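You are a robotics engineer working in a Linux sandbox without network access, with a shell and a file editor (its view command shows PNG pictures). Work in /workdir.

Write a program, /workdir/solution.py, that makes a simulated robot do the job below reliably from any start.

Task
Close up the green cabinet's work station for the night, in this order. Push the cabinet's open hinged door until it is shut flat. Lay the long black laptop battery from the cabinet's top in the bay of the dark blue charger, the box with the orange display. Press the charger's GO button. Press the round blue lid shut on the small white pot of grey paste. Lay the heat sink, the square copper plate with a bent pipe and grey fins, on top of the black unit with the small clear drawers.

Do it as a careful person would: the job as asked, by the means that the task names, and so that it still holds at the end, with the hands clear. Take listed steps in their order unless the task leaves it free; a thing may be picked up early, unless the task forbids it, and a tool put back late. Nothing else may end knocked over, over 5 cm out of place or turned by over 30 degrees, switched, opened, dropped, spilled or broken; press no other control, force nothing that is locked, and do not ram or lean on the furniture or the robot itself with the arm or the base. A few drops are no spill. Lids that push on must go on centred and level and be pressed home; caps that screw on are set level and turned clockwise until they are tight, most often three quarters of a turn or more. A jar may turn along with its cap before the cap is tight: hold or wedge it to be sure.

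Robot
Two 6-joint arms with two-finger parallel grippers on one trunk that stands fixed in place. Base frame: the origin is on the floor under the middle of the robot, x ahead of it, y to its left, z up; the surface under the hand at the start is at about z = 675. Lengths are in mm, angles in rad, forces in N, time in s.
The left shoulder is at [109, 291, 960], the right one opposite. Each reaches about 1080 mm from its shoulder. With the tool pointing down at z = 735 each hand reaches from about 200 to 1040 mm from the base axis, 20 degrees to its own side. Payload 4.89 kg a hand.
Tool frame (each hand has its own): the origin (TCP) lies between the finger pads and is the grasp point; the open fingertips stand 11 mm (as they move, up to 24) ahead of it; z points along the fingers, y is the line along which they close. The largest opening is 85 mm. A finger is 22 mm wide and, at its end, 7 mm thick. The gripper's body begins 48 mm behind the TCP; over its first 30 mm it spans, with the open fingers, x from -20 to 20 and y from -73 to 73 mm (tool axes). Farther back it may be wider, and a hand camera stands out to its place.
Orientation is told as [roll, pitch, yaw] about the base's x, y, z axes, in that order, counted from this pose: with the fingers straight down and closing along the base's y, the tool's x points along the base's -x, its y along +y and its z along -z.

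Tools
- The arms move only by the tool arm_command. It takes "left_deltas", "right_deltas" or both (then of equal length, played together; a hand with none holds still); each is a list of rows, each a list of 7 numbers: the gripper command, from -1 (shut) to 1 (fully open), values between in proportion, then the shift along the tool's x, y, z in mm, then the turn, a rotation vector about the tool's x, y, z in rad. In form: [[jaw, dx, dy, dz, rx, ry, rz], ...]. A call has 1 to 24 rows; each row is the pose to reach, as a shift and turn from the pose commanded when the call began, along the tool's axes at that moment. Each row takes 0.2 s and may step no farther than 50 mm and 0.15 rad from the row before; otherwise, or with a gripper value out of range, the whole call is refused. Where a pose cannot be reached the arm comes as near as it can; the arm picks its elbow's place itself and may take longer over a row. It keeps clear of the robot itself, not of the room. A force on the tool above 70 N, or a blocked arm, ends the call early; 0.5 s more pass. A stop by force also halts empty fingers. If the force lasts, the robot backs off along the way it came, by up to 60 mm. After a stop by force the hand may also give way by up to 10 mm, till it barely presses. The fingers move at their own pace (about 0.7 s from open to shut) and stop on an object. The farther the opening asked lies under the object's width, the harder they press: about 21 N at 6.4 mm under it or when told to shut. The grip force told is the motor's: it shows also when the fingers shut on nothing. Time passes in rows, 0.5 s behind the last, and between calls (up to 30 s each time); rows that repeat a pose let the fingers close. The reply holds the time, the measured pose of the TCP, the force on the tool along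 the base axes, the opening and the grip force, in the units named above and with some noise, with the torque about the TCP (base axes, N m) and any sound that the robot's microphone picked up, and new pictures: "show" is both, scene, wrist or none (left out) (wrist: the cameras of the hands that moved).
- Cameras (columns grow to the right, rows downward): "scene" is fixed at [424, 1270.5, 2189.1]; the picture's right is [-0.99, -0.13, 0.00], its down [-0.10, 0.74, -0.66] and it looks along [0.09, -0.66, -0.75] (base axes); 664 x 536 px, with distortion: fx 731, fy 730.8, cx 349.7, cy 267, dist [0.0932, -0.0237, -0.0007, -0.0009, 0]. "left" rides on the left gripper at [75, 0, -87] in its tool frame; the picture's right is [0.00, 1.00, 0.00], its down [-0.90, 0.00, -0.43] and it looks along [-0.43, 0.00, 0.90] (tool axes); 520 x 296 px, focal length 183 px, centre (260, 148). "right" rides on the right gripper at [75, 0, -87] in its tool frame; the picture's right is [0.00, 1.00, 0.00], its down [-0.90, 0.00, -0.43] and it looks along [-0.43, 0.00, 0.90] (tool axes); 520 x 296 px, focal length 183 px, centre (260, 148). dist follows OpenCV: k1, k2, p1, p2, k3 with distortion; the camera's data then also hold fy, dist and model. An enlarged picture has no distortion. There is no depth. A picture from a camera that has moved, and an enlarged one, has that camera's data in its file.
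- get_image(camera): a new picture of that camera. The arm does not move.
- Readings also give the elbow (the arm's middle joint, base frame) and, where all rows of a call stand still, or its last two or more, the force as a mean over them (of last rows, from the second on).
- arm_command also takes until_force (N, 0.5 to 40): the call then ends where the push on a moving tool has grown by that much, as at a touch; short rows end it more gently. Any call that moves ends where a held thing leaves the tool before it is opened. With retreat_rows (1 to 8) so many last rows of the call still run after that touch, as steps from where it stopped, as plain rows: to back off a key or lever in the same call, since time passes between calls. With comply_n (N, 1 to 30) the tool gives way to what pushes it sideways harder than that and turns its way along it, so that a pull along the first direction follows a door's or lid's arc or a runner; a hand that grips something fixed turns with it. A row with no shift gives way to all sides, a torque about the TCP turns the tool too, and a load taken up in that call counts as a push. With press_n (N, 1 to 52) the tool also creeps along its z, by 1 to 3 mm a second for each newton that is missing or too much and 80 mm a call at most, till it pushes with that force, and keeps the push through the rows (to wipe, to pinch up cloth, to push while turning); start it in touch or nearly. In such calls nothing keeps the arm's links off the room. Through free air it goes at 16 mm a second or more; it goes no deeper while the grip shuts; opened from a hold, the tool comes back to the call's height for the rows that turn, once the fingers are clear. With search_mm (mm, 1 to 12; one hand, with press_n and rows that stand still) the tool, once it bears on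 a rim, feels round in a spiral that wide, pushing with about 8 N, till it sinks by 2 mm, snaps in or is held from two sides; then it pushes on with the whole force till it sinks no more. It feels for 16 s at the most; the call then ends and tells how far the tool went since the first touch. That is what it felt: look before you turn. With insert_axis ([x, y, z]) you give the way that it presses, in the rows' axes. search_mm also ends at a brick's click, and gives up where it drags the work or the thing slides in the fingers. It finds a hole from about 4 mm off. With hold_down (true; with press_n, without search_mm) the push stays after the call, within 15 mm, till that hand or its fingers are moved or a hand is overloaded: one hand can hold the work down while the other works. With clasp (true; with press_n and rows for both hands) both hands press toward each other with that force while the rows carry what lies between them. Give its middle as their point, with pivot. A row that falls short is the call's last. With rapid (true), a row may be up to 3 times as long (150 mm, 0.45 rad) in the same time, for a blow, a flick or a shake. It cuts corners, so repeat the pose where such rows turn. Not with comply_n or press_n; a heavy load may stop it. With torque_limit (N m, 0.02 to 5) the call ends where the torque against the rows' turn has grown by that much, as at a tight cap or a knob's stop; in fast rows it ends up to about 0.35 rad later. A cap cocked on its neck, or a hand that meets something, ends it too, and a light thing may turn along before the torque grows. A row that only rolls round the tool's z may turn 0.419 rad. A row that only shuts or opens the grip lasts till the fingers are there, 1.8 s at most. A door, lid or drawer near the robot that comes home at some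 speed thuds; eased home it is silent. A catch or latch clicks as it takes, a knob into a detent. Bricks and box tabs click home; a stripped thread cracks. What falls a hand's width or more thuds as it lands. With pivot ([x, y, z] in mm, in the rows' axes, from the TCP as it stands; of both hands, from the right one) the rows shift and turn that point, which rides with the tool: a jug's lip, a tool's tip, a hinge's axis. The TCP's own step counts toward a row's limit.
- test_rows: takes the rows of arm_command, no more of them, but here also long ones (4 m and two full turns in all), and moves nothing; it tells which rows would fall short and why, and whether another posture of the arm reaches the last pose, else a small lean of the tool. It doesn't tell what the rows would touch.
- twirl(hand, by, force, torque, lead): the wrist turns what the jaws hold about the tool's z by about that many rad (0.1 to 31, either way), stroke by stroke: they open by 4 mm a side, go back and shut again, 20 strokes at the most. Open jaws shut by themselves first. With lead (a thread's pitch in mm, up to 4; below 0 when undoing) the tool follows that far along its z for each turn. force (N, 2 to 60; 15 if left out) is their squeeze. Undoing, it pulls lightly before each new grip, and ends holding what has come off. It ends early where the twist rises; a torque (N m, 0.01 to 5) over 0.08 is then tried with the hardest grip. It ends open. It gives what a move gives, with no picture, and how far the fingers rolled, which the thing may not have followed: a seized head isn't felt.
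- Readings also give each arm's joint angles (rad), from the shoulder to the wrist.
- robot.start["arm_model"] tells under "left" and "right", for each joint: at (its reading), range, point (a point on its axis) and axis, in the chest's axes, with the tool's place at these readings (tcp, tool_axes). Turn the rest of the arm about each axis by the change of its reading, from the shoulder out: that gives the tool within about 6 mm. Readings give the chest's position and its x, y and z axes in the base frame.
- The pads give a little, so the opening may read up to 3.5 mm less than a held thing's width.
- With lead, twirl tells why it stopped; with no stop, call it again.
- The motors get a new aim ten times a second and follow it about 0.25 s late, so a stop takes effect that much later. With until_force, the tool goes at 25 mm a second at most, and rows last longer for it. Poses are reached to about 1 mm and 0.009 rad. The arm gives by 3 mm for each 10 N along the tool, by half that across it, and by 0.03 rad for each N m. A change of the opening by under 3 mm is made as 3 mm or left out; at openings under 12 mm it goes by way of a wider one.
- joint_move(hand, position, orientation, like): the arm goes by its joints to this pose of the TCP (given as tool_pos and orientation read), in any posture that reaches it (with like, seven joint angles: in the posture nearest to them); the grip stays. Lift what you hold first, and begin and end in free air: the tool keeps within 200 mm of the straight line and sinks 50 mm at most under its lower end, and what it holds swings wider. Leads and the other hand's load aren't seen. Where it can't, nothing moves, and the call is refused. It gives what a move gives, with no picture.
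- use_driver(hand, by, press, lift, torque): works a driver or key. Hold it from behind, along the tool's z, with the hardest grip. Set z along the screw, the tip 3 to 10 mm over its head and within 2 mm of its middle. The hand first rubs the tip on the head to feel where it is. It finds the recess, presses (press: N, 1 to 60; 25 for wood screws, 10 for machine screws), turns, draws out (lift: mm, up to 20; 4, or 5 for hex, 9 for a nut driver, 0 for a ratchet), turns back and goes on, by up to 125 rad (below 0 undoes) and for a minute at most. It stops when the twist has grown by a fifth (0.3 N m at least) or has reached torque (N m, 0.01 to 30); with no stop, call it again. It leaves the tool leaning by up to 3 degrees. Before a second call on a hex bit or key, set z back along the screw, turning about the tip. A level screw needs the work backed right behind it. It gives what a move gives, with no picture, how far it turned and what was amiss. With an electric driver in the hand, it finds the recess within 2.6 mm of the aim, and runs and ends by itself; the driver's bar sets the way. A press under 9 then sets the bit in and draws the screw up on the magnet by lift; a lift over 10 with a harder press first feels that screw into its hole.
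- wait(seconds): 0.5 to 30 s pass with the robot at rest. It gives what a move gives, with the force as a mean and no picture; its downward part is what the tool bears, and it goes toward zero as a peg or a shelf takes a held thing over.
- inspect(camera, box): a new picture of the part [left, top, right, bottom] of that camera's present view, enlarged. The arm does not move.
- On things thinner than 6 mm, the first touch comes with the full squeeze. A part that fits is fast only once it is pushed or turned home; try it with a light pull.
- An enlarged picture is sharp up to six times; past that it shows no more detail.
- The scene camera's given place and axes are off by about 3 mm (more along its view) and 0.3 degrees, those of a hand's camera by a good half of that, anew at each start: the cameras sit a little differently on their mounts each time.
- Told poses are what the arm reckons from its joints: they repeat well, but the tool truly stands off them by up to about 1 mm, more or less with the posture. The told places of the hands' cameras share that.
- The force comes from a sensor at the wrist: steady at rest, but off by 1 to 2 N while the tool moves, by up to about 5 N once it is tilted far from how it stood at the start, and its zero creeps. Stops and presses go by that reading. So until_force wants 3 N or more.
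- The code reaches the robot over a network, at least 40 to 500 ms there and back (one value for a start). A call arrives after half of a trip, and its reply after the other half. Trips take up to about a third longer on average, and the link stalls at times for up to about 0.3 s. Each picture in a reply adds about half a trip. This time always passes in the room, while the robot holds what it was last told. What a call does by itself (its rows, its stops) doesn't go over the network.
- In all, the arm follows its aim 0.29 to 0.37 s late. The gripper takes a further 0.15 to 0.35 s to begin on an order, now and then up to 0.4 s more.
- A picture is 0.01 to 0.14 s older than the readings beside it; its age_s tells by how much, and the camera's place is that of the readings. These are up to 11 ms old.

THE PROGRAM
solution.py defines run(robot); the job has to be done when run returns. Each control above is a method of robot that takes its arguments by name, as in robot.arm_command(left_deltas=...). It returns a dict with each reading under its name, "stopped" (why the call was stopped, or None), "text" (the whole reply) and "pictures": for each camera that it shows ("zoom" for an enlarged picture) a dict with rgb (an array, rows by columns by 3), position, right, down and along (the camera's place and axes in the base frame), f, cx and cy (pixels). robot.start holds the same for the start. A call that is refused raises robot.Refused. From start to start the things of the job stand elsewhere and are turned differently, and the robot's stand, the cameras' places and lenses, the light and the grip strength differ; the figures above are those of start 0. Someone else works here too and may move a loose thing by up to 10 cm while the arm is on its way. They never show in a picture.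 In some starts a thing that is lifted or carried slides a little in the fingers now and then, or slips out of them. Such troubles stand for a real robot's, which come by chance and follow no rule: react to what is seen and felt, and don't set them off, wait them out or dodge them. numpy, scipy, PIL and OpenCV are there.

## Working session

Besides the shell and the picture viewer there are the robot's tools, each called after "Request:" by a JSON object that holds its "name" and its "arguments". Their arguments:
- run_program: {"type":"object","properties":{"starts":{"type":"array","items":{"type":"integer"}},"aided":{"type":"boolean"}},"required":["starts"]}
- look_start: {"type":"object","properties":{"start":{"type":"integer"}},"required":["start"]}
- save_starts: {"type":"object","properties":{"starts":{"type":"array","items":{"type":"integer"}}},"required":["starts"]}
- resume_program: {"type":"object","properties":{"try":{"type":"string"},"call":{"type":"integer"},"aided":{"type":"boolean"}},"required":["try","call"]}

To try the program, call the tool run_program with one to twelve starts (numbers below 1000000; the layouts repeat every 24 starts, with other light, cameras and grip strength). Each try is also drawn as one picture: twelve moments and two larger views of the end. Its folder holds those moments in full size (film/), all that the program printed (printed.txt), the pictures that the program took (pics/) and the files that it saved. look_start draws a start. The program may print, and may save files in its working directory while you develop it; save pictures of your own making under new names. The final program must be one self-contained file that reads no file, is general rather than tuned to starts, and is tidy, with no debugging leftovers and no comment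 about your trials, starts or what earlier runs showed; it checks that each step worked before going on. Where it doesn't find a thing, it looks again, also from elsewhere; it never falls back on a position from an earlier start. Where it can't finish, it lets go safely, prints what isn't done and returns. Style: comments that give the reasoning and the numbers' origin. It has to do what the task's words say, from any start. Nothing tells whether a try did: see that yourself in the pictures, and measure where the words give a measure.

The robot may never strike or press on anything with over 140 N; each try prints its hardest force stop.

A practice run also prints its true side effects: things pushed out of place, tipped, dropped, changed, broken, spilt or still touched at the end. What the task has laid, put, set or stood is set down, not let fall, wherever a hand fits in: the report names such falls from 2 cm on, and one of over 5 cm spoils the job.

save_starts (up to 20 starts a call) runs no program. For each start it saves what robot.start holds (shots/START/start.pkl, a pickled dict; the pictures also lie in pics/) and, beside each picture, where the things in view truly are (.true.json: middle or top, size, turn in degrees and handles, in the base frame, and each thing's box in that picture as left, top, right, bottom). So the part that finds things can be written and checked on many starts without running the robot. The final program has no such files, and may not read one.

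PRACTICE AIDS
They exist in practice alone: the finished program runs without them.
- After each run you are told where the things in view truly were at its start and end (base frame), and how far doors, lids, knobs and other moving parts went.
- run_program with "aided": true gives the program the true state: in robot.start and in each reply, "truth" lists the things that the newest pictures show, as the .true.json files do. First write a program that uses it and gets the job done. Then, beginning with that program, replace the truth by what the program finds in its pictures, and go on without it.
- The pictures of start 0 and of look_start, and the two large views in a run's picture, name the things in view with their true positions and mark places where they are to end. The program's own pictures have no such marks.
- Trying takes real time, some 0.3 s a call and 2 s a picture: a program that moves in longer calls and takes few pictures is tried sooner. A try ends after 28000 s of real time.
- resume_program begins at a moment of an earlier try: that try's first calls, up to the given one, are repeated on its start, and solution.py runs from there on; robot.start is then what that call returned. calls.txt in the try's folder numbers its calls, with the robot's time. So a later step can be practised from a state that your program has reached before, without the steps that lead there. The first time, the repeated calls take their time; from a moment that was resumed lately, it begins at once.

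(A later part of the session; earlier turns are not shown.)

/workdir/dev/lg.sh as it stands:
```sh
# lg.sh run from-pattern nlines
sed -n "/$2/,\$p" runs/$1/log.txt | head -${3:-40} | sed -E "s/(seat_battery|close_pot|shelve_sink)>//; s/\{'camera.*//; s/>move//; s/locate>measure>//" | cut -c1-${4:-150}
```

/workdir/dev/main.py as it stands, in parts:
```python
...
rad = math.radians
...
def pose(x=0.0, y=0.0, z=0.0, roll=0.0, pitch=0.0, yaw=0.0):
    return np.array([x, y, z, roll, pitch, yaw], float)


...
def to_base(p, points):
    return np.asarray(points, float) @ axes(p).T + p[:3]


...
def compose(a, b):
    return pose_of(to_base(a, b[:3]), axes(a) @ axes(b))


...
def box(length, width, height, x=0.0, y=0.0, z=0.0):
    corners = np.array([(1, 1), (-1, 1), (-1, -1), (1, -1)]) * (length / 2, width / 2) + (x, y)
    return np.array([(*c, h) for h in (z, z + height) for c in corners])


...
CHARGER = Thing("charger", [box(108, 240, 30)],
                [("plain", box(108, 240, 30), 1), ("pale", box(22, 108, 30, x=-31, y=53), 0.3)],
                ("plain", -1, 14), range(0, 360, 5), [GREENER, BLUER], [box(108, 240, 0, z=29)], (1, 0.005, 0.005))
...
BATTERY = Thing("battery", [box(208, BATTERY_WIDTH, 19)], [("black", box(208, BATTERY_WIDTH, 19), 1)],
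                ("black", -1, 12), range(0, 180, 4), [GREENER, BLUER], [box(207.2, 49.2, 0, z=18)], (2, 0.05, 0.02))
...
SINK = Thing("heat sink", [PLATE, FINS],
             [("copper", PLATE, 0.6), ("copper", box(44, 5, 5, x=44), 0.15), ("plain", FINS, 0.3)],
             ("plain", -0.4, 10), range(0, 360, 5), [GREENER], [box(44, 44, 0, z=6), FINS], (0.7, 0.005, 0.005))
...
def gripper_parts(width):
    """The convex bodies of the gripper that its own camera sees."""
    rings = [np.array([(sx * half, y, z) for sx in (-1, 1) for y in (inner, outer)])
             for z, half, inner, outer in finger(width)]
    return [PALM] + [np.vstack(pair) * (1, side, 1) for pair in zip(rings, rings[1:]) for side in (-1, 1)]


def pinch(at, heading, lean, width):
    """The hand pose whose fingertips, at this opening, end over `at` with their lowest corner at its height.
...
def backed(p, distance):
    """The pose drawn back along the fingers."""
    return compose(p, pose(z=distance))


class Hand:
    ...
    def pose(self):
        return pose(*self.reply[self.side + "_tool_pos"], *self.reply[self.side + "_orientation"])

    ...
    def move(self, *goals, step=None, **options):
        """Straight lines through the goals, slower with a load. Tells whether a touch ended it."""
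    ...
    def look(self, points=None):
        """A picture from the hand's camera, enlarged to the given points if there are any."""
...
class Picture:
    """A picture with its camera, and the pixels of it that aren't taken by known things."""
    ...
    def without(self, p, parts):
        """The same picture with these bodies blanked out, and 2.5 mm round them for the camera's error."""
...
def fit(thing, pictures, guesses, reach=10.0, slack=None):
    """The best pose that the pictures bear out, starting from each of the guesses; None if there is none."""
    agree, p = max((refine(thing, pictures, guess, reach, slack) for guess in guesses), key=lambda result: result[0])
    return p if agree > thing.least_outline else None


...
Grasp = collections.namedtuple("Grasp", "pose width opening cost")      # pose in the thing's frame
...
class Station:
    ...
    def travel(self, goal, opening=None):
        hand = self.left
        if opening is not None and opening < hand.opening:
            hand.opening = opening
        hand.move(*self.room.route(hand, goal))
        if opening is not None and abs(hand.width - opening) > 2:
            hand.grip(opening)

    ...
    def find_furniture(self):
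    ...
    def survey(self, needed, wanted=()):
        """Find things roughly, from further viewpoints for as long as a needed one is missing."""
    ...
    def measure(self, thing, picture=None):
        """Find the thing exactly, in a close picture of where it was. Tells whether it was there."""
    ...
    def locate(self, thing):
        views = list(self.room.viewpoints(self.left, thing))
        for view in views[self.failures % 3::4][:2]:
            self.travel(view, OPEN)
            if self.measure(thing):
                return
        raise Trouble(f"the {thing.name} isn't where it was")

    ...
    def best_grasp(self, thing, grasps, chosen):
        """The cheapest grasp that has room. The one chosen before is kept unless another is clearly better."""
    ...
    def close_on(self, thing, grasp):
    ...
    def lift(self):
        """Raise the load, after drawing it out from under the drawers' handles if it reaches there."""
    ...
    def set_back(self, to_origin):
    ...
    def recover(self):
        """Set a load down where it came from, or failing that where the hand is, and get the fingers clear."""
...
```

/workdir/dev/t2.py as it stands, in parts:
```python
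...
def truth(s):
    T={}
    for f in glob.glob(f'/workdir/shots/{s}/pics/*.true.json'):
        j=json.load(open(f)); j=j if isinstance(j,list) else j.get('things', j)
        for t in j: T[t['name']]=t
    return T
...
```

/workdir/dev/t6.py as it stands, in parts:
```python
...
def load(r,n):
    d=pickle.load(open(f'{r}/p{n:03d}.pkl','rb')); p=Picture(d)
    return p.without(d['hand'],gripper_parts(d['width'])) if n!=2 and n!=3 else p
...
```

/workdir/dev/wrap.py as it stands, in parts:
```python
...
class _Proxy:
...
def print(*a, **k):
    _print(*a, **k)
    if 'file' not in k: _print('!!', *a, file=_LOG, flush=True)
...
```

```bash
cd /workdir && cat > dev/t9.py <<'E'
# replay in-hand fits of the battery at the align pictures
import sys,pickle,glob,re; sys.path.insert(0,'/workdir/dev')
import numpy as np, main as M
from multiprocessing import Pool
from main import *
def jobs():
    out=[]
    for r in sorted(glob.glob('/workdir/runs/01[3-9]*')+glob.glob('/workdir/runs/02*')):
        for l in open(r+'/log.txt'):
            m=re.match(r'(\d+) \S*lower_battery>align>look ',l)
            if m: out.append(f'{r}/p{int(m.group(1)):03d}.pkl')
    return out
def one(f):
    d=pickle.load(open(f,'rb')); T={t['name']:t for t in d['truth'] or []}
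    t=T.get('high-capacity spare battery'); c=T.get('battery charger')
    if not t or not c or not d['load']: return None
    pic=Picture(d).without(d['hand'],gripper_parts(d['width'])); held=d['load'][1]; ch=d['at']['charger']
    res={}
    def go(p,slack,swings=(0,8,-8),reach=8):
        return fit(BATTERY,[p],[compose(d['hand'],compose(pose(pitch=rad(s)),held)) for s in swings],reach,slack=slack)
    res['prior']=compose(d['hand'],held)
    res['now']=go(pic,(4,.02,.06))
    big=[box(116,248,30)]
    res['mask']=go(pic.without(ch,big),(4,.02,.06))
    res['mask1']=go(pic.without(ch,big),(4,.02,.06),(0,))
    res['tight']=go(pic.without(ch,big),(1.5,.01,.06),(0,))
    out={}
    for k,p in res.items():
        if p is None: out[k]=None; continue
        sup=fit(CHARGER,[pic.without(p,BATTERY.parts)],[ch],8,slack=(2,.003,.003))
        if sup is None: out[k]=None; continue
        e=to_base(p,BATTERY.middle)-t['centre']; ec=to_base(sup,CHARGER.middle)-c['centre']
        tilt=np.degrees(np.arcsin((t['foot_top_z'][1]-t['foot_top_z'][0]-19)/208))
        out[k]=np.r_[(e-ec)[:2],e[2],abs(np.degrees(p[4]))-tilt]
    return f,out
if __name__=='__main__':
    R=[r for r in Pool().map(one,jobs()) if r]
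    for k in R[0][1]:
        E=np.array([o[k] for f,o in R if o[k] is not None])
        print(k,len(E),'/',len(R),'mean',E.mean(0).round(1),'rms',np.sqrt((E**2).mean(0)).round(1),'max',np.abs(E).max(0).round(1))
    if len(sys.argv)>1:
        for f,o in R: print(f[14:],*[None if o[k] is None else o[k].round(1) for k in sys.argv[1:]])
E
python dev/t9.py prior mask1 | cut -c1-130
```

```text
prior 40 / 41 mean [-0.5  0.5  0.2 -1.1] rms [1.8 2.3 3.  1.8] max [4.1 8.4 9.  8.2]
now 40 / 41 mean [0.1 0.4 5.4 1.3] rms [1.8 2.4 6.6 2.4] max [ 3.2  8.2 15.6  6.1]
mask 33 / 41 mean [-0.4  0.2  1.2  0.3] rms [1.4 1.5 4.  2.4] max [3.1 4.6 9.2 8. ]
mask1 33 / 41 mean [-0.4  0.2  0.1 -0.5] rms [1.4 1.4 2.7 1.9] max [3.1 4.6 9.2 8. ]
tight 33 / 41 mean [-0.3  0.2  0.3 -0.4] rms [1.3 1.4 3.2 1.8] max [3.  4.6 9.  7.9]
013_start2/p044.pkl [-0.5 -1.5 -3.2 -2.2] [-0.2  0.  -0.9  0.6]
013_start3/p044.pkl None None
014_start0/p043.pkl [-1.2 -0.1 -2.1 -1.6] [-1.2  0.1 -2.  -1.6]
014_start1/p045.pkl [0.1 6.  0.9 0.2] None
014_start3/p045.pkl [-2.2 -0.8 -4.3 -0.3] [-2.1 -0.7 -3.8 -0.8]
014_start7/p031.pkl [-2.1  8.4 -1.8 -0.3] None
015_start25/p046.pkl [-0.   5.5 -0.5 -0.1] [-0.   3.1  0.   0.4]
015_start29/p046.pkl [ 0.5  0.3 -1.  -0.4] [ 1.9  0.4 -0.6 -0.3]
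015_start30/p047.pkl [-4.1  5.5 -3.2 -0.4] [-1.8  4.6 -2.8 -0.3]
015_start32/p045.pkl [ 0.   0.2 -0.2 -0.5] [ 0.4 -0.  -0.1 -0.4]
015_start32/p050.pkl [ 2.4  0.2  2.5 -1.4] [0.  0.  1.  0.2]
015_start32/p055.pkl [ 2.5  1.3  3.5 -2. ] [0.9 0.6 1.4 0.4]
015_start32/p081.pkl [-0.1  0.6 -0.2 -0.1] [ 0.3  0.2  0.2 -0.2]
015_start32/p086.pkl [ 3.  -1.3  3.6 -1.3] [ 0.1 -0.   2.   0.2]
015_start33/p058.pkl [-0.6  0.1 -1.5 -0.4] [-0.6  0.4 -1.4 -0.3]
015_start33/p063.pkl [ 1.   0.4  1.3 -2. ] [-0.7  0.3 -0.6 -0.5]
015_start34/p084.pkl [-2.4 -3.8  9.  -8.2] [-2.1 -3.1  9.2 -8. ]
015_start34/p089.pkl [-2.1 -1.4  8.7  0.3] [-3.1 -1.   4.9  4.6]
015_start34/p094.pkl [-1.3 -0.4  4.8  0.2] [-2.7 -0.7  1.8  3.1]
015_start34/p120.pkl [-2.4 -1.9 -4.8 -0.6] [-2.6 -0.5 -4.2 -0. ]
015_start35/p043.pkl [-0.7 -0.2 -1.5 -0.7] [ 0.1 -0.5 -1.5 -0.6]
015_start37/p046.pkl [-1.   0.3 -1.5 -0.2] [-1.2 -0.  -1.2  0.1]
015_start38/p044.pkl [-0.5  0.4 -1.  -2.7] None
016_start28/p046.pkl [-0.6 -0.1 -2.6 -1.1] [-0.7  0.1 -2.5 -1. ]
016_start32/p045.pkl [ 0.1 -0.4  2.9 -1.7] [ 0.4 -0.3  3.  -1.5]
016_start32/p083.pkl [ 0.1  0.1  4.4 -2.9] [ 0.  -0.7  4.6 -2.5]
016_start32/p120.pkl [-0.2  0.3 -2.  -2. ] [-0.3  0.7 -1.9 -2.1]
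016_start32/p157.pkl [ 0.9 -0.1 -1.5 -1.6] [ 0.1  0.2 -1.7 -1.4]
016_start32/p195.pkl [-0.1  0.2 -1.  -0.3] [ 0.2  0.1 -0.9 -0.3]
016_start32/p247.pkl [ 0.5 -0.4  0.3  0. ] [ 0.7 -0.6  0.6  0.3]
016_start34/p044.pkl [-2.6 -2.8  2.5 -2.1] [-2.1 -1.5  1.9 -1.4]
016_start34/p082.pkl [-3.2 -1.4 -3.9  0.1] [-3.  -0.2 -3.8  0. ]
016_start36/p052.pkl [ 1.6  1.5  1.4 -0.5] [ 1.   0.4  1.7 -0.1]
016_start36/p089.pkl [ 1.8  1.3  1.6 -0.8] [ 1.4  0.5  2.  -0.3]
016_start38/p043.pkl [ 0.3  1.   0.3 -0. ] [ 1.2  0.8  0.5 -0.3]
016_start38/p081.pkl [ 0.4 -0.  -0.  -0.9] None
016_start39/p044.pkl [-2.5 -0.3 -1.  -1.1] None
016_start39/p083.pkl [-2.9  0.5 -0.6 -0.8] None
016_start39/p122.pkl [-3.6 -0.3 -1.3 -1. ] None
016_start40/p047.pkl [-0.4 -0.3 -0.9 -1.4] [ 0.  -0.1 -0.7 -1.2]
016_start41/p045.pkl [ 1.4  1.6 -0.2 -0.2] [ 0.7  4.  -0.3 -0.2]
```

```bash
cd /workdir && python dev/show.py /tmp/a.png 3 1.0 runs/013_start3/p044.pkl runs/014_start1/p045.pkl runs/014_start7/p031.pkl runs/015_start38/p044.pkl runs/016_start38/p081.pkl runs/016_start39/p044.pkl runs/016_start39/p122.pkl runs/015_start34/p084.pkl runs/015_start30/p047.pkl 2>&1 | tail -3
```

```text
(no output)
```

View /tmp/a.png

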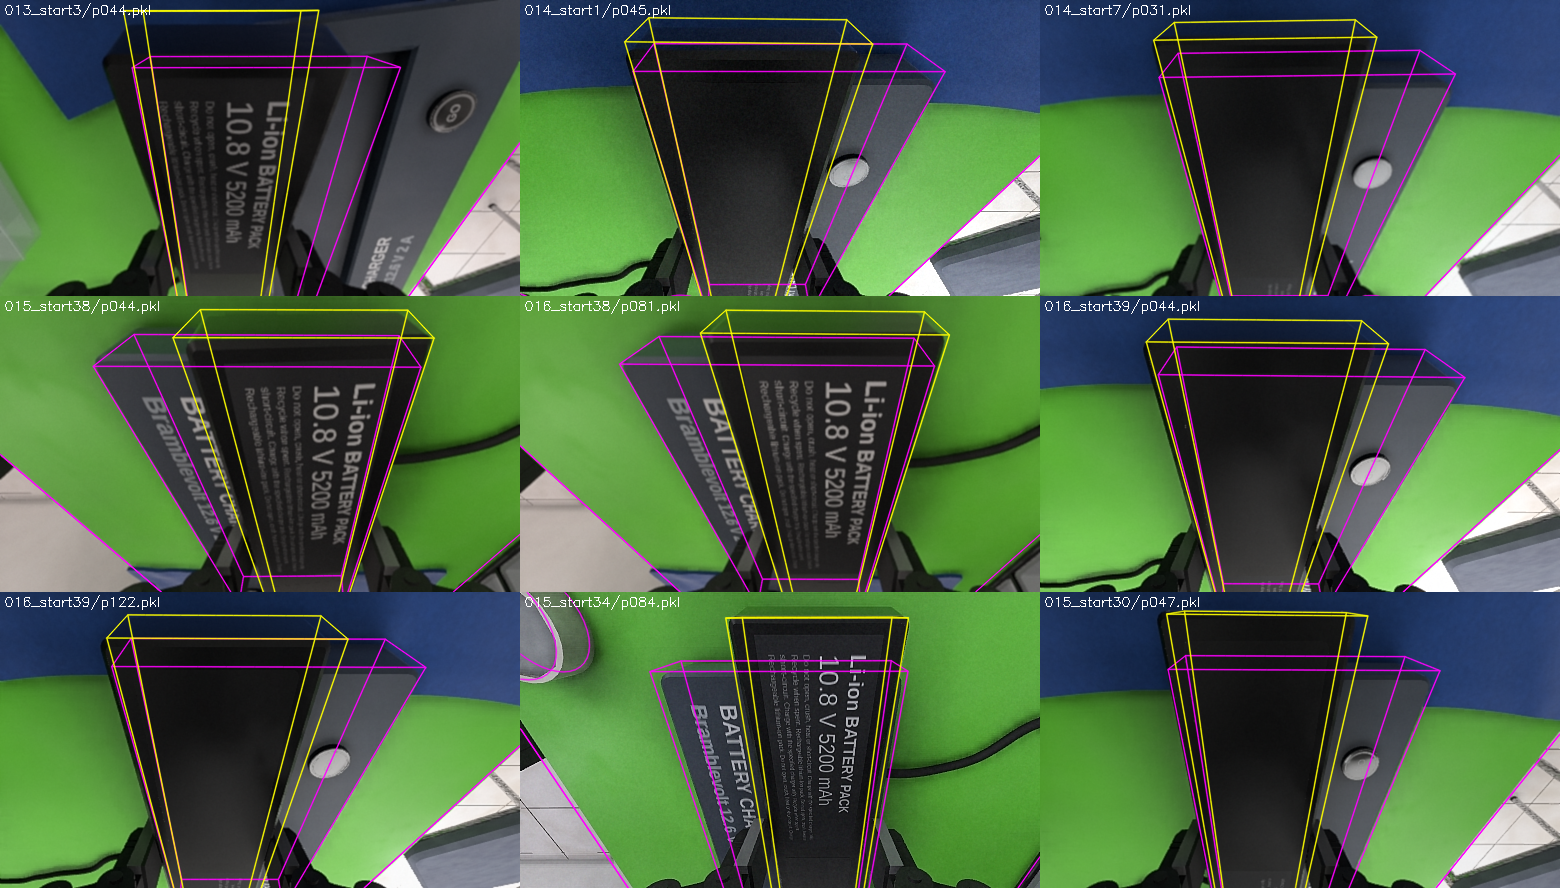

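```bash
cd /workdir && grep -n "!!" runs/016_start39/log.txt runs/016_start34/log.txt runs/016_start40/log.txt | cut -c1-150; sed -n '/shelve_sink>survey/,$p' runs/016_start39/log.txt | grep -v "search" | sed -E "s/(shelve_sink)>//; s/\{'camera.*//; s/>move//; s/locate>measure>//" | cut -c1-140 | sed -n '1,75p'
```

```text
runs/016_start39/log.txt:88:!! lay the battery in the charger: the battery doesn't go into the bay
runs/016_start39/log.txt:145:!! lay the battery in the charger: the battery doesn't go into the bay
runs/016_start39/log.txt:279:!! lay the heat sink on the unit: the heat sink slipped out of the fingers
runs/016_start39/log.txt:299:!! lay the heat sink on the unit: no free way for the arm
runs/016_start39/log.txt:323:!! lay the heat sink on the unit: the heat sink slipped out of the fingers
runs/016_start39/log.txt:343:!! lay the heat sink on the unit: no free way for the arm
runs/016_start39/log.txt:366:!! lay the heat sink on the unit: no free way for the arm
runs/016_start39/log.txt:389:!! lay the heat sink on the unit: no free way for the arm
runs/016_start39/log.txt:412:!! lay the heat sink on the unit: no free way for the arm
runs/016_start39/log.txt:435:!! lay the heat sink on the unit: no free way for the arm
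runs/016_start39/log.txt:440:!! Not done: lay the heat sink on the unit, withdraw
runs/016_start34/log.txt:88:!! lay the battery in the charger: the battery doesn't go into the bay
runs/016_start34/log.txt:222:!! lay the heat sink on the unit: the heat sink slipped out of the fingers
runs/016_start34/log.txt:251:!! All done.
runs/016_start40/log.txt:170:!! lay the heat sink on the unit: the fingers didn't close on the heat sink
runs/016_start40/log.txt:199:!! All done.
175 358.8 survey>overview>travel 8 [647.8 325.9 1057.4 0.2 -0.2 0.0] F [-0.2, 0.3, -0.9] w 0.0 21.6 
176 361.4 survey>overview>travel>grip 3 [648.1 325.8 1057.1 0.1 -0.1 0.0] F [0.1, 0.3, -0.8] w 84.7 0.0 
177 survey>overview>look get_image 
178 365.7 locate>travel 9 [976.2 355.9 824.7 -0.1 -14.8 0.0] F [-0.7, 0.4, -0.2] w 84.7 0.1 
179 look inspect 
      fit heat sink [928.5 366.1 675.2 0.0 -0.0 303.8] err [ 2.5 -2.1  0.7] yaw -56.0 tilt 0
180 370.3 take>travel 9 [904.4 402.1 772.7 0.1 -25.3 -55.9] F [0.6, 0.4, -0.6] w 64.0 0.0 
181 take>measure>look inspect 
      fit heat sink [928.7 364.5 675.4 0.1 -0.2 304.0] err [ 2.7 -3.6  1.1] yaw -56.0 tilt 0
182 373.4 take>close_on 3 [916.4 382.8 727.6 0.0 -25.3 -55.8] F [-0.1, 0.7, -0.2] w 64.0 0.0 
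183 376.9 take>close_on>feel 8 [923.8 372.4 701.7 0.0 -25.3 -55.7] F [-0.1, 0.6, -1.1] w 64.0 0.1 
184 379.2 take>close_on>grip 3 [923.7 372.3 701.7 0.0 -25.3 -55.8] F [-0.8, 1.0, 0.1] w 44.1 36.6 
185 381.3 take>lift 5 [923.5 373.1 731.3 0.1 -25.3 -55.8] F [0.1, 0.4, -1.0] w 13.7 1.9 stopped in row 5 (left hand): the held thing left th
186 take>lift wait {'seconds': 1}
!! lay the heat sink on the unit: the heat sink slipped out of the fingers
187 384.8 recover 2 [911.7 390.5 775.8 0.1 -25.4 -55.8] F [0.3, 0.5, -1.1] w 0.0 26.7 
188 388.1 survey>overview>travel 11 [648.7 326.5 1057.3 0.1 -0.3 0.0] F [0.3, 0.8, -0.8] w 0.0 26.8 
189 390.8 survey>overview>travel>grip 3 [648.7 326.3 1057.5 0.1 -0.1 -0.1] F [-0.4, 0.4, -0.7] w 85.1 0.0 
190 survey>overview>look get_image 
191 394.3 locate>travel 6 [888.3 357.7 1014.1 0.0 -14.7 0.0] F [-0.7, 0.5, -0.5] w 85.1 0.3 
192 look inspect 
      fit heat sink [929.4 369.6 675.1 0.0 -0.0 302.7] err [ 2.2 -2.4  0.7] yaw -56.0 tilt 0
193 398.9 take>travel 9 [906.3 405.9 772.2 -0.3 -24.9 -57.1] F [0.2, 0.6, -0.8] w 64.4 0.1 
194 take>measure>look inspect 
      fit heat sink [928.9 368.4 675.4 0.1 -0.2 303.1] err [ 1.8 -3.4  1. ] yaw -56.0 tilt 0
195 402.0 take>close_on 3 [917.2 386.5 727.8 -0.1 -25.2 -56.8] F [-0.1, 0.6, -0.5] w 64.4 0.0 
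196 404.7 take>close_on>feel 8 [924.4 375.8 700.2 0.0 -25.3 -56.8] F [0.0, 0.6, -0.5] w 64.4 0.1 
197 407.0 take>close_on>grip 3 [924.3 375.9 700.3 0.0 -25.2 -56.7] F [-0.1, 0.7, -1.1] w 44.1 36.1 
198 409.2 take>lift 5 [923.9 375.7 728.0 0.0 -25.0 -56.7] F [0.2, 0.5, -2.6] w 44.1 37.0 
!! lay the heat sink on the unit: no free way for the arm
199 412.5 recover>set_back>feel 11 [924.8 375.9 700.0 0.0 -25.1 -56.8] F [-0.1, 0.0, -0.3] w 44.1 36.6 TOUCH
200 414.6 recover>set_back>release>grip 3 [924.8 375.9 700.1 0.0 -25.1 -56.7] F [0.4, 0.4, -0.5] w 56.0 0.0 
201 416.1 recover>set_back>release 2 [923.5 375.5 744.0 0.0 -25.1 -56.7] F [0.2, 0.4, -1.1] w 56.0 0.0 
202 417.6 recover 2 [910.9 392.4 788.7 0.0 -25.1 -56.7] F [0.5, 0.2, -1.2] w 56.0 0.1 
203 420.9 survey>overview>travel 11 [648.4 325.3 1056.7 0.2 0.0 0.1] F [-0.2, 0.1, -0.5] w 56.0 0.0 
204 423.2 survey>overview>travel>grip 3 [648.5 325.0 1057.4 0.2 0.2 0.0] F [-0.1, 0.1, -0.7] w 85.1 0.1 
205 survey>overview>look get_image 
206 427.7 locate>travel 9 [942.0 357.0 817.9 0.1 -29.6 -0.1] F [-0.6, 0.4, -0.5] w 85.1 0.0 
207 look inspect 
      fit heat sink [930.5 370.3 675.6 0.1 -0.1 302.4] err [ 2.3 -2.   1.3] yaw -57.0 tilt 0
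208 432.1 take>travel 8 [906.8 405.4 772.9 -0.2 -24.9 -57.6] F [0.3, 0.4, -0.7] w 64.0 0.2 
209 take>measure>look inspect 
      fit heat sink [930.6 368.8 675.4 0.1 -0.2 302.8] err [ 2.4 -3.2  1.1] yaw -57.0 tilt 0
210 435.2 take>close_on 3 [918.0 386.6 728.1 -0.3 -24.9 -57.0] F [0.0, 0.4, -0.5] w 64.0 0.1 
211 437.9 take>close_on>feel 8 [924.6 375.8 700.6 -0.3 -24.9 -57.0] F [-0.2, 0.7, -0.7] w 64.0 0.0 
212 440.6 take>close_on>grip 3 [924.6 376.0 700.8 -0.3 -24.9 -57.0] F [0.3, 1.0, -0.2] w 44.1 36.6 
213 442.5 take>lift 5 [923.8 375.2 725.3 -0.2 -24.9 -57.0] F [0.2, 0.4, -1.0] w 27.2 2.0 stopped in row 5 (left hand): the held thing left t
214 take>lift wait {'seconds': 1}
!! lay the heat sink on the unit: the heat sink slipped out of the fingers
215 446.0 recover 2 [912.5 392.5 770.4 -0.2 -25.0 -57.0] F [0.2, 0.3, -1.4] w 0.0 27.1 
216 449.3 survey>overview>travel 11 [648.6 326.7 1057.0 0.1 -0.2 -0.1] F [0.1, 0.1, -1.2] w 0.0 27.1 
217 451.8 survey>overview>travel>grip 3 [648.7 326.5 1057.2 0.0 0.0 -0.1] F [-0.1, 0.3, -0.6] w 84.7 0.0 
218 survey>overview>look get_image 
219 456.2 locate>travel 9 [975.1 356.0 823.3 0.1 -14.7 -0.1] F [-0.2, 0.3, -0.5] w 84.7 0.0 
220 look inspect 
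      fit heat sink [930.2 370.0 675.3 0.0 -0.0 302.1] err [ 2.  -1.5  0.8] yaw -57.0 tilt 0
221 460.7 take>travel 9 [907.5 406.3 773.0 0.2 -25.2 -57.9] F [0.3, 0.3, -0.7] w 64.0 0.1 
222 take>measure>look inspect 
      fit heat sink [930.3 368.6 675.4 0.1 -0.2 302.2] err [ 2.1 -2.9  1.1] yaw -57.0 tilt 0
223 463.7 take>close_on 3 [919.2 386.9 727.6 0.1 -25.1 -57.8] F [0.0, 0.3, -0.4] w 64.0 0.0 
224 466.4 take>close_on>feel 8 [925.6 376.1 700.0 0.1 -25.2 -57.7] F [0.2, 0.6, -0.6] w 64.0 0.0 
225 468.7 take>close_on>grip 3 [925.5 376.3 700.2 0.0 -25.2 -57.7] F [0.4, 0.8, -0.6] w 44.1 36.6 
226 470.9 take>lift 4 [925.5 376.4 728.2 0.0 -25.0 -57.7] F [0.4, 0.2, -2.7] w 44.1 36.8 
!! lay the heat sink on the unit: no free way for the arm
227 474.2 recover>set_back>feel 11 [925.5 375.7 700.6 0.0 -25.2 -57.7] F [0.2, 0.5, -0.5] w 44.1 36.3 TOUCH
228 476.4 recover>set_back>release>grip 3 [925.5 375.6 700.6 0.0 -25.2 -57.7] F [0.4, 0.6, -0.3] w 56.0 0.1 
229 477.9 recover>set_back>release 2 [925.8 376.0 744.7 0.0 -25.1 -57.7] F [0.0, 0.3, -1.2] w 56.0 0.1 
230 479.4 recover 2 [914.5 394.1 789.0 0.0 -25.2 -57.7] F [0.6, 0.3, -1.3] w 56.0 0.1 
231 482.7 survey>overview>travel 11 [649.5 326.1 1057.2 0.1 -0.2 -0.2] F [0.1, 0.1, -0.7] w 56.0 0.1 
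232 484.8 survey>overview>travel>grip 3 [649.5 326.0 1057.5 0.1 -0.1 -0.2] F [0.2, 0.1, -0.9] w 85.1 0.2 
233 survey>overview>look get_image 
234 488.5 locate>travel 6 [890.1 355.7 1012.4 0.0 -14.9 -0.1] F [-0.2, 0.3, -0.8] w 85.1 0.1 
235 look inspect 
      fit heat sink [932.0 370.4 675.1 0.0 -0.0 301.0] err [ 2.7 -2.   0.7] yaw -58.0 tilt 0
236 493.4 take>travel 9 [910.1 407.7 772.3 -0.1 -25.0 -59.1] F [0.2, 0.0, -1.0] w 64.0 0.0 
```

```bash
cd /workdir && sed -n 1,30p dev/t2.py; cat dev/ed.py; grep -B8 "!! lay the heat" runs/016_start34/log.txt runs/016_start40/log.txt -h | sed -E "s/(shelve_sink)>//; s/\{'camera.*//; s/>move//; s/locate>measure>//" | cut -c1-150
```

```text
# offline planner test on the saved layouts
import sys,pickle,json,glob,numpy as np,time
sys.path.insert(0,'/workdir/dev'); import main as M
from main import *
class R: pass
def truth(s):
    T={}
    for f in glob.glob(f'/workdir/shots/{s}/pics/*.true.json'):
        j=json.load(open(f)); j=j if isinstance(j,list) else j.get('things', j)
        for t in j: T[t['name']]=t
    return T
def station(s):
    r=R(); r.start=pickle.load(open(f'/workdir/shots/{s}/start.pkl','rb'))
    st=Station(r); T=truth(s)
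    c=T['battery charger bay']; dy=T['green cabinet left door']['pivot'][1]-527
    at=st.at
    at[CABINET]=pose(762.5,150+dy,675); at[UNIT]=pose(920,-40+dy,675)
    at[CHARGER]=compose(pose(*c['top'][:2],675,yaw=rad(c['yaw']+90)),pose(-16.5))
    b=T['high-capacity spare battery']; at[BATTERY]=pose(*b['centre'][:2],b['centre'][2]-9.5,yaw=rad(b['yaw']))
    at[POT]=pose(*T['thermal paste pot']['centre'][:2],675); at[LID]=pose(700,420+dy,675)
    h=T['copper heat sink']; p=pose(*h['centre'][:2],675,yaw=rad(h['yaw'])); p[:3]=to_base(p,(-28.5,-35,0)); at[SINK]=p
    return st,T,dy
def f(p): return '['+' '.join('%.0f'%v for v in np.r_[p[:3],np.degrees(p[3:])])+']'
if __name__=='__main__':
  for s in map(int,sys.argv[1:]):
    st,T,dy=station(s); room,hand=st.room,st.left
    bay=compose(st.at[CHARGER],BAY)
    goals=[Goal(BAY,(-35,0,BAY_DEPTH+14))]
    gs=[g for g in BATTERY_GRASPS if room.placing(hand,BATTERY,inverse(g.pose),g.width,goals,CHARGER)]
    ok=[f(g.pose) for g in gs if room.can_grasp(hand,BATTERY,st.at[BATTERY],g)]
class Ed:
    def __init__(s, f='/workdir/dev/main.py'): s.f=f; s.s=open(f).read()
    def rep(s,a,b,all=False):
        assert s.s.count(a)==1 or (all and s.s.count(a)), (s.s.count(a),a)
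        s.s=s.s.replace(a,b)
    def cut(s,a,b,new):
        i=s.s.index(a); j=s.s.index(b,i); s.s=s.s[:i]+new+s.s[j:]
    def save(s): open(s.f,'w').write(s.s)
      search heat sink [923.8 277.1 675.0 0.0 0.0 295.0] err [-0.5  5.   0.5] yaw -68.0 tilt 0
      fit heat sink [925.3 275.1 674.4 -0.1 0.1 291.6] err [ 0.3  0.4 -0.2] yaw -68.0 tilt 0
142 252.4 take>close_on 3 [917.5 294.9 727.2 0.0 -25.0 -68.4] F [-1.0, -0.6, 0.3] w 64.4 0.0 
143 254.9 take>close_on>feel 8 [922.1 283.4 699.4 0.0 -25.0 -68.3] F [-0.7, 0.2, 0.3] w 64.4 0.0 
144 256.9 take>close_on>grip 3 [922.6 283.5 700.1 0.1 -24.8 -68.3] F [-0.4, -0.5, 1.6] w 43.9 35.5 
145 258.9 take>lift 4 [923.0 284.1 727.5 0.0 -24.4 -68.3] F [-1.6, -0.3, -0.5] w 43.9 35.7 
146 260.8 carry>travel 24 [863.3 283.7 783.9 -0.1 -24.6 -68.1] F [-1.2, 0.0, 0.3] w 7.2 1.4 stopped in row 6 (left hand): the held thing left the tool
147 carry>travel wait {'seconds': 1}
!! lay the heat sink on the unit: the heat sink slipped out of the fingers
--
106 take>measure>look inspect 
      search heat sink [796.6 443.7 675.0 0.0 0.0 269.9] err [1.6 2.1 0.5] yaw -91.0 tilt 0
      search heat sink [796.6 443.7 675.0 0.0 0.0 269.9] err [1.6 2.1 0.5] yaw -91.0 tilt 0
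      fit heat sink [796.5 444.6 676.6 0.2 -0.0 267.8] err [0.4 1.8 2.2] yaw -91.0 tilt 0
107 198.2 take>close_on 3 [829.6 363.9 730.3 0.1 -24.9 -2.2] F [1.1, -0.1, -0.2] w 48.5 0.0 
108 200.8 take>close_on>feel 8 [842.2 362.6 702.8 0.1 -24.9 -2.2] F [0.8, -0.7, -0.1] w 48.5 0.1 
109 203.2 take>close_on>grip 3 [842.0 362.7 702.8 0.2 -24.9 -2.2] F [1.0, -0.3, -0.1] w 0.0 32.6 
110 205.4 take>close_on>grip 3 [842.0 362.7 702.8 0.2 -24.9 -2.2] F [0.9, -0.3, -0.2] w 48.5 0.1 
!! lay the heat sink on the unit: the fingers didn't close on the heat sink
```

```bash
cd /workdir && grep -A8 "!! lay the heat" runs/016_start40/log.txt -h | cut -c1-150; for r in runs/01[2-6]*; do echo -n "$r: "; grep -E "shelve_sink>take>close_on>grip|heat sink slipped" $r/log.txt | sed -E 's/.* w ([0-9.]+) ([0-9.]+).*/\1@\2/; s/!!.*/SLIP/' | tr '\n' ' '; echo -n " | "; grep -E "(battery|lid) slipped" $r/log.txt | sed -E 's/.*the (battery|lid) slipped.*/\1/' | tr '\n' ' '; echo; done
```

```text
!! lay the heat sink on the unit: the fingers didn't close on the heat sink
111 207.0 recover>move 2 [821.5 362.8 748.0 0.2 -25.0 -2.2] F [1.6, -0.9, -1.0] w 48.5 0.1 
112 209.6 shelve_sink>survey>overview>travel>move 8 [646.9 380.3 1057.5 -0.1 -0.1 -0.3] F [0.0, -0.2, -0.6] w 48.5 0.0 
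113 211.8 shelve_sink>survey>overview>travel>grip 3 [647.1 380.1 1057.9 0.0 0.2 -0.3] F [0.3, -0.2, -0.6] w 85.2 0.0 
114 shelve_sink>survey>overview>look get_image {'camera': 'left'}
      search heat sink [759.4 493.1 675.0 0.0 0.0 269.9] err [0.4 3.5 0.5] yaw -90.0 tilt 0
115 215.2 shelve_sink>locate>travel>move 7 [833.9 432.9 816.8 -0.3 5.1 -30.4] F [0.2, 0.6, 0.1] w 85.2 0.0 
116 shelve_sink>locate>measure>look inspect {'camera': 'left', 'box': [97, 0, 424, 186]}
      search heat sink [760.0 491.7 675.0 0.0 0.0 269.9] err [1.  2.1 0.5] yaw -90.0 tilt 0
runs/012_start0:  | battery 
runs/012_start1:  | 
runs/012_start2:  | 
runs/013_start2: 27.9@20.1  | 
runs/013_start3:  | battery 
runs/014_start0: 28.0@21.2  | 
runs/014_start1:  | 
runs/014_start3: 28.0@24.8  | 
runs/014_start7: 44.0@42.5  | 
runs/015_start25: 43.9@29.6  | 
runs/015_start28:  | 
runs/015_start29: 27.9@37.6  | 
runs/015_start30: 28.1@40.2  | 
runs/015_start32: 43.9@44.1  | 
runs/015_start33: 27.9@33.3  | 
runs/015_start34: 43.9@35.1  | 
runs/015_start35: 27.9@28.6  | 
runs/015_start36:  | 
runs/015_start37: 28.1@36.8  | lid 
runs/015_start38:  | 
runs/015_start39:  | 
runs/016_start28: 43.9@39.1  | 
runs/016_start32:  | battery battery 
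runs/016_start34: 43.9@35.5 SLIP 28.1@36.0  | 
runs/016_start36: 28.1@41.6  | 
runs/016_start38: 28.1@40.8  | 
runs/016_start39: 44.1@36.6 SLIP 44.1@36.1 44.1@36.6 SLIP 44.1@36.6 44.1@36.6 44.1@36.6 44.1@36.3 44.1@36.3  | 
runs/016_start40: 0.0@32.6 48.5@0.1 28.1@41.2  | 
runs/016_start41: 28.0@39.8  | 
```

```bash
cd /workdir && ls dev; cat dev/build.sh; grep -n "shelve_sink" runs/016_start28/log.txt | sed -E "s/(shelve_sink)>//; s/\{'camera.*//; s/>move//; s/locate>measure>//" | cut -c1-150; grep -l resume dev/* 2>/dev/null
```

```text
base.py
build.sh
cols.py
e1.py
e2.py
e3.py
e4.py
e5.py
ed.py
edges.py
lg.sh
m.png
m0.png
m1.png
main.py
main_v1.py
main_v2.py
mont.py
show.py
summ.py
t1.py
t2.py
t3.py
t4.py
t5.py
t6.py
t7.py
t8.py
t9.py
tru.py
vis.py
why.py
wrap.py
cd /workdir; if [ "$1" = final ]; then cp dev/main.py solution.py; else cat dev/main.py dev/wrap.py > solution.py; fi; python3 -c "import solution" && rm -f log.txt
148:99 156.7 survey>overview>travel 8 [645.5 227.6 1057.9 0.0 -0.2 0.5] F [0.4, -0.3, 0.0] w 0.0 23.2 
149:100 158.8 survey>overview>travel>grip 3 [645.4 227.5 1058.1 0.0 -0.1 0.5] F [0.3, -0.2, 0.2] w 85.1 0.1 
150:101 survey>overview>look get_image 
152:102 162.2 locate>travel 9 [964.5 257.8 825.3 0.0 -15.0 0.2] F [-0.1, -0.8, 0.8] w 85.1 0.1 
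153:103 look inspect 
157:104 165.8 take>travel 9 [896.2 308.9 773.4 0.1 -25.2 -59.4] F [0.7, -0.2, 0.7] w 64.4 0.1 
158:105 take>measure>look inspect 
162:106 167.9 take>close_on 3 [905.1 292.0 727.5 0.0 -25.1 -59.3] F [-0.3, -0.1, 1.0] w 64.4 0.1 
163:107 170.2 take>close_on>feel 8 [911.7 280.8 700.5 0.0 -25.2 -59.3] F [0.1, 0.0, 1.3] w 64.4 0.0 
164:108 172.1 take>close_on>grip 3 [911.7 280.9 700.7 0.0 -25.2 -59.3] F [0.1, 0.0, 1.0] w 43.9 39.1 
165:109 173.9 take>lift 5 [911.5 281.1 728.5 -0.1 -25.1 -59.2] F [-0.1, -0.3, -1.0] w 43.9 39.0 
166:110 179.4 carry>travel 24 [829.0 63.2 1025.3 0.1 -25.0 -20.8] F [-0.4, 0.4, -0.1] w 43.9 39.4 
167:111 181.7 carry>travel 8 [875.9 -58.6 1025.3 0.1 -25.3 0.1] F [-0.7, 0.1, -0.2] w 43.9 39.9 
168:112 184.1 feel 9 [876.2 -58.4 1000.5 0.1 -25.5 0.1] F [-0.8, 0.1, 1.8] w 43.9 39.4 TOUCH
169:113 185.8 release>grip 3 [876.2 -58.4 1000.5 0.1 -25.5 0.1] F [-0.3, -0.1, 1.3] w 56.1 0.1 
170:114 186.7 release 1 [876.0 -58.4 1044.5 0.1 -25.4 0.1] F [0.1, -0.1, 0.6] w 56.1 0.0 
171:115 look get_image 
```

```bash
cd /workdir && cat > dev/e6.py <<'E'
def _exp(robot):
    st=Station(robot); st.find_furniture(); hand=st.left
    for depth,lean in ((1,25),(2,25),(3,25),(4,25),(0,25),(-1,25),(2,35),(1,25)):
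        try:
            st.survey([SINK]); st.locate(SINK)
            gs=[Grasp(pinch((0,0,depth),rad(b),rad(lean),44),44,64,0) for b in (0,180)]
            g=st.best_grasp(SINK,gs,None)
            if g is None: print('no grasp',depth,lean); continue
            st.travel(backed(compose(st.at[SINK],g.pose),80),64); st.measure(SINK)
            goal=compose(st.at[SINK],g.pose)
            st.close_on(SINK,g); print('depth',depth,'lean',lean,'z miss %.1f'%(hand.pose[2]-goal[2]),'F',hand.reply['left_contact_force'],hand.width)
            st.lift(); a=hand.aim
            def tilt():
                hand.look(); t=_Proxy.me.truth.get('copper heat sink'); print('   ',t and (t['tilt'],t['foot_top_z'],t['yaw']),round(hand.pose[2],1))
            tilt()
            hand.move(a+pose(-50),a+pose(-50,0,25),a+pose(-50),a+pose(-50,50),a+pose(-50),a+pose(-50,0,25),a+pose(-50),a,step=25); tilt()
            hand.move(a+pose(-50),a+pose(-50,0,25),a+pose(-50),a+pose(-50,50),a+pose(-50),a+pose(-50,0,25),a+pose(-50),a,step=50); tilt()
            st.set_back(False)
        except Trouble as t:
            print('   ',t); st.recover()
_run=_exp
E
cat dev/main.py dev/wrap.py dev/e6.py > solution.py; python -c "import solution"
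```

```text
(no output)
```

Request:
{"name": "run_program", "arguments": {"starts": [28,25], "aided": true}}

```text
start 28: the program ran to its end; ended at 255 s after 159 calls; force stops 0; side effects: none; picture: runs/017_start28/film.png
truly, at the start (base frame, mm): green cabinet left door middle [436.0, 243.0, 341.0], turned to 15.0 degrees (shut 0.0, open 100.0); high-capacity spare battery middle [797.0, 33.0, 684.0], turned -114.0 degrees; battery charger bay top [654.0, 50.0, 693.0], turned -90.0 degrees; charge button middle [606.0, -30.0, 707.0], slid to -0.0 (shut 0.0, open 2.0); thermal paste pot middle [719.0, 228.0, 685.0], turned -47.0 degrees; copper heat sink middle [962.0, 266.0, 680.0], turned -59.0 degrees; small parts cabinet top top [920.0, -140.0, 975.0], turned -90.0 degrees
truly, at the end (base frame, mm): green cabinet left door middle [436.0, 243.0, 341.0], turned to 15.0 degrees (shut 0.0, open 100.0); high-capacity spare battery middle [797.0, 33.0, 684.0], turned -114.0 degrees; battery charger bay top [654.0, 50.0, 693.0], turned -90.0 degrees; charge button middle [606.0, -30.0, 707.0], slid to -0.0 (shut 0.0, open 2.0); thermal paste pot middle [719.0, 228.0, 685.0], turned -47.0 degrees; copper heat sink middle [958.0, 267.0, 680.0], turned -56.0 degrees; small parts cabinet top top [920.0, -140.0, 975.0], turned -90.0 degrees; battery charger cord middle [909.0, 145.0, 703.0]; paste pot lid middle [700.0, 320.0, 680.0], turned -90.0 degrees; wireless card middle [881.0, 5.0, 761.0], turned -90.0 degrees; third left small parts cabinet drawer middle [915.0, 5.0, 777.0], slid to 0.0 (shut 0.0, open 125.0); bottom left small parts cabinet drawer middle [915.0, 5.0, 704.0], slid to -0.0 (shut 0.0, open 125.0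); second left small parts cabinet drawer middle [915.0, 5.0, 850.0], slid to 0.0 (shut 0.0, open 125.0); two-gigabyte memory module middle [916.0, -12.0, 688.0], turned 0.0 degrees; top left small parts cabinet drawer middle [915.0, 5.0, 923.0], slid to 0.0 (shut 0.0, open 125.0); plastic paste spreader middle [583.0, 264.0, 678.0], turned -10.0 degrees
truly, parts that move: green cabinet left door turns from 0 (shut) to 100 (open) degrees: 15 at the start, 15 to 15 on the way, 15 at the end; charge button slides from 0 (shut) to 2 (open) mm: -0 at the start, -0 to -0 on the way, -0 at the end; top left small parts cabinet drawer slides from 0 (shut) to 125 (open) mm: 0 at the start, 0 to 0 on the way, 0 at the end; second left small parts cabinet drawer slides from 0 (shut) to 125 (open) mm: 0 at the start, 0 to 0 on the way, 0 at the end; top second small parts cabinet drawer slides from 0 (shut) to 125 (open) mm: 0 at the start, 0 to 0 on the way, 0 at the end; third left small parts cabinet drawer slides from 0 (shut) to 125 (open) mm: 0 at the start, 0 to 0 on the way, 0 at the end; bottom left small parts cabinet drawer slides from 0 (shut) to 125 (open) mm: -0 at the start, -0 to -0 on the way, -0 at the end
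depth 1 lean 25 z miss 0.1 F [-0.4, 0.2, 0.9] 43.9
    (0, [701.0, 714.0], -58.0) 728.3
    (0, [701.0, 714.0], -59.0) 728.5
    (0, [701.0, 714.0], -58.0) 728.3
depth 2 lean 25 z miss -0.2 F [0.1, 0.5, 0.6] 43.9
    (0, [701.0, 713.0], -58.0) 728.1
    (0, [700.0, 713.0], -58.0) 728.5
    (0, [700.0, 713.0], -58.0) 728.9
depth 3 lean 25 z miss -0.1 F [-0.1, 0.2, 1.1] 43.9
    (0, [701.0, 714.0], -57.0) 729.7
    (0, [701.0, 714.0], -57.0) 729.8
    (0, [701.0, 713.0], -58.0) 729.8
depth 4 lean 25 z miss -0.1 F [-0.4, 0.5, 1.4] 43.9
    (0, [701.0, 714.0], -57.0) 731.0
    (0, [701.0, 714.0], -57.0) 731.0
    (0, [701.0, 714.0], -57.0) 731.2
depth 0 lean 25 z miss 0.3 F [1.2, -0.8, 2.8] 43.9
    (0, [701.0, 713.0], -57.0) 727.0
    (0, [701.0, 714.0], -57.0) 727.5
    (0, [701.0, 714.0], -57.0) 727.3
depth -1 lean 25 z miss 0.7 F [0.1, 0.1, 2.2] 43.9
    (0, [701.0, 713.0], -56.0) 725.9
    (0, [701.0, 713.0], -56.0) 726.3
    (0, [701.0, 714.0], -56.0) 726.8
depth 2 lean 35 z miss 0.4 F [0.1, -0.2, 1.6] 43.9
    (1, [701.0, 714.0], -56.0) 728.5
    (0, [701.0, 714.0], -56.0) 728.9
    (0, [701.0, 714.0], -56.0) 729.1
depth 1 lean 25 z miss 0.3 F [-1.2, 0.1, 1.7] 43.9
    (0, [701.0, 714.0], -56.0) 728.2
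    (0, [702.0, 714.0], -56.0) 728.9
    (0, [702.0, 714.0], -56.0) 728.8

start 25: the program ran to its end; ended at 245 s after 159 calls; force stops 0; side effects: none; picture: runs/017_start25/film.png
truly, at the start (base frame, mm): green cabinet left door middle [436.0, 243.0, 341.0], turned to 15.0 degrees (shut 0.0, open 100.0); high-capacity spare battery middle [811.0, -3.0, 686.0], turned 91.0 degrees; battery charger bay top [655.0, 50.0, 693.0], turned -90.0 degrees; charge button middle [606.0, -30.0, 707.0], slid to -0.0 (shut 0.0, open 2.0); thermal paste pot middle [731.0, 222.0, 685.0], turned -101.0 degrees; copper heat sink middle [950.0, 260.0, 680.0], turned 21.0 degrees; small parts cabinet top top [920.0, -140.0, 975.0], turned -90.0 degrees
truly, at the end (base frame, mm): green cabinet left door middle [436.0, 243.0, 341.0], turned to 15.0 degrees (shut 0.0, open 100.0); high-capacity spare battery middle [811.0, -3.0, 686.0], turned 91.0 degrees; battery charger bay top [655.0, 50.0, 693.0], turned -90.0 degrees; thermal paste pot middle [731.0, 222.0, 685.0], turned -101.0 degrees; copper heat sink middle [943.0, 264.0, 680.0], turned 20.0 degrees; small parts cabinet top top [920.0, -140.0, 975.0], turned -90.0 degrees; battery charger cord middle [910.0, 145.0, 703.0]; battery charger plug middle [1044.0, 150.0, 860.0], turned -90.0 degrees; third left small parts cabinet drawer middle [915.0, 6.0, 777.0], slid to 0.0 (shut 0.0, open 125.0); wireless card middle [880.0, 6.0, 761.0], turned -90.0 degrees; bottom left small parts cabinet drawer middle [915.0, 6.0, 704.0], slid to 0.0 (shut 0.0, open 125.0); second left small parts cabinet drawer middle [915.0, 6.0, 850.0], slid to 0.0 (shut 0.0, open 125.0); paste pot lid middle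 [700.0, 320.0, 680.0], turned -90.0 degrees; top left small parts cabinet drawer middle [915.0, 6.0, 923.0], slid to 0.0 (shut 0.0, open 125.0); third second small parts cabinet drawer middle [915.0, -91.0, 777.0], slid to 0.0 (shut 0.0, open 125.0); bottom second small parts cabinet drawer middle [915.0, -91.0, 704.0], slid to 0.0 (shut 0.0, open 125.0)
truly, parts that move: green cabinet left door turns from 0 (shut) to 100 (open) degrees: 15 at the start, 15 to 15 on the way, 15 at the end; charge button slides from 0 (shut) to 2 (open) mm: -0 at the start, -0 to -0 on the way, -0 at the end; top left small parts cabinet drawer slides from 0 (shut) to 125 (open) mm: 0 at the start, 0 to 0 on the way, 0 at the end; second left small parts cabinet drawer slides from 0 (shut) to 125 (open) mm: 0 at the start, 0 to 0 on the way, 0 at the end; top second small parts cabinet drawer slides from 0 (shut) to 125 (open) mm: 0 at the start, 0 to 0 on the way, 0 at the end; third left small parts cabinet drawer slides from 0 (shut) to 125 (open) mm: 0 at the start, 0 to 0 on the way, 0 at the end; bottom left small parts cabinet drawer slides from 0 (shut) to 125 (open) mm: 0 at the start, 0 to 0 on the way, 0 at the end; second second small parts cabinet drawer slides from 0 (shut) to 125 (open) mm: 0 at the start, 0 to 0 on the way, 0 at the end
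depth 1 lean 25 z miss 0.1 F [-0.6, 0.9, -0.5] 43.9
    (0, [701.0, 714.0], 20.0) 728.3
    (0, [701.0, 714.0], 20.0) 728.3
    (0, [701.0, 714.0], 20.0) 728.6
depth 2 lean 25 z miss -0.0 F [-0.2, 0.4, -0.4] 43.9
    (0, [702.0, 714.0], 20.0) 728.9
    (0, [701.0, 714.0], 20.0) 728.5
    (0, [700.0, 713.0], 20.0) 728.3
depth 3 lean 25 z miss -1.2 F [-0.5, 0.5, -0.3] 43.9
    (0, [702.0, 715.0], 20.0) 729.2
    (0, [702.0, 715.0], 19.0) 729.5
    (0, [701.0, 714.0], 19.0) 728.7
depth 4 lean 25 z miss 0.1 F [-0.6, 1.1, -0.5] 43.9
    (0, [701.0, 714.0], 20.0) 730.8
    (0, [701.0, 714.0], 19.0) 730.5
    (0, [701.0, 714.0], 19.0) 730.8
depth 0 lean 25 z miss 1.4 F [-0.2, 2.0, 2.9] 43.9
    (0, [701.0, 715.0], 20.0) 728.2
    (0, [701.0, 714.0], 20.0) 728.1
    (0, [702.0, 715.0], 20.0) 728.4
depth -1 lean 25 z miss 2.1 F [-0.2, -0.9, 3.2] 43.9
    (0, [699.0, 712.0], 20.0) 725.8
    (0, [698.0, 711.0], 20.0) 725.5
    (0, [699.0, 712.0], 20.0) 725.7
depth 2 lean 35 z miss -0.1 F [-0.6, 0.9, -0.3] 43.9
    (0, [701.0, 714.0], 20.0) 728.8
    (1, [700.0, 714.0], 20.0) 727.9
    (1, [700.0, 714.0], 20.0) 728.4
depth 1 lean 25 z miss 0.1 F [-2.1, 0.6, 2.4] 43.9
    (0, [701.0, 713.0], 20.0) 727.8
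    (0, [700.0, 713.0], 20.0) 727.8
    (0, [701.0, 713.0], 20.0) 727.9
```

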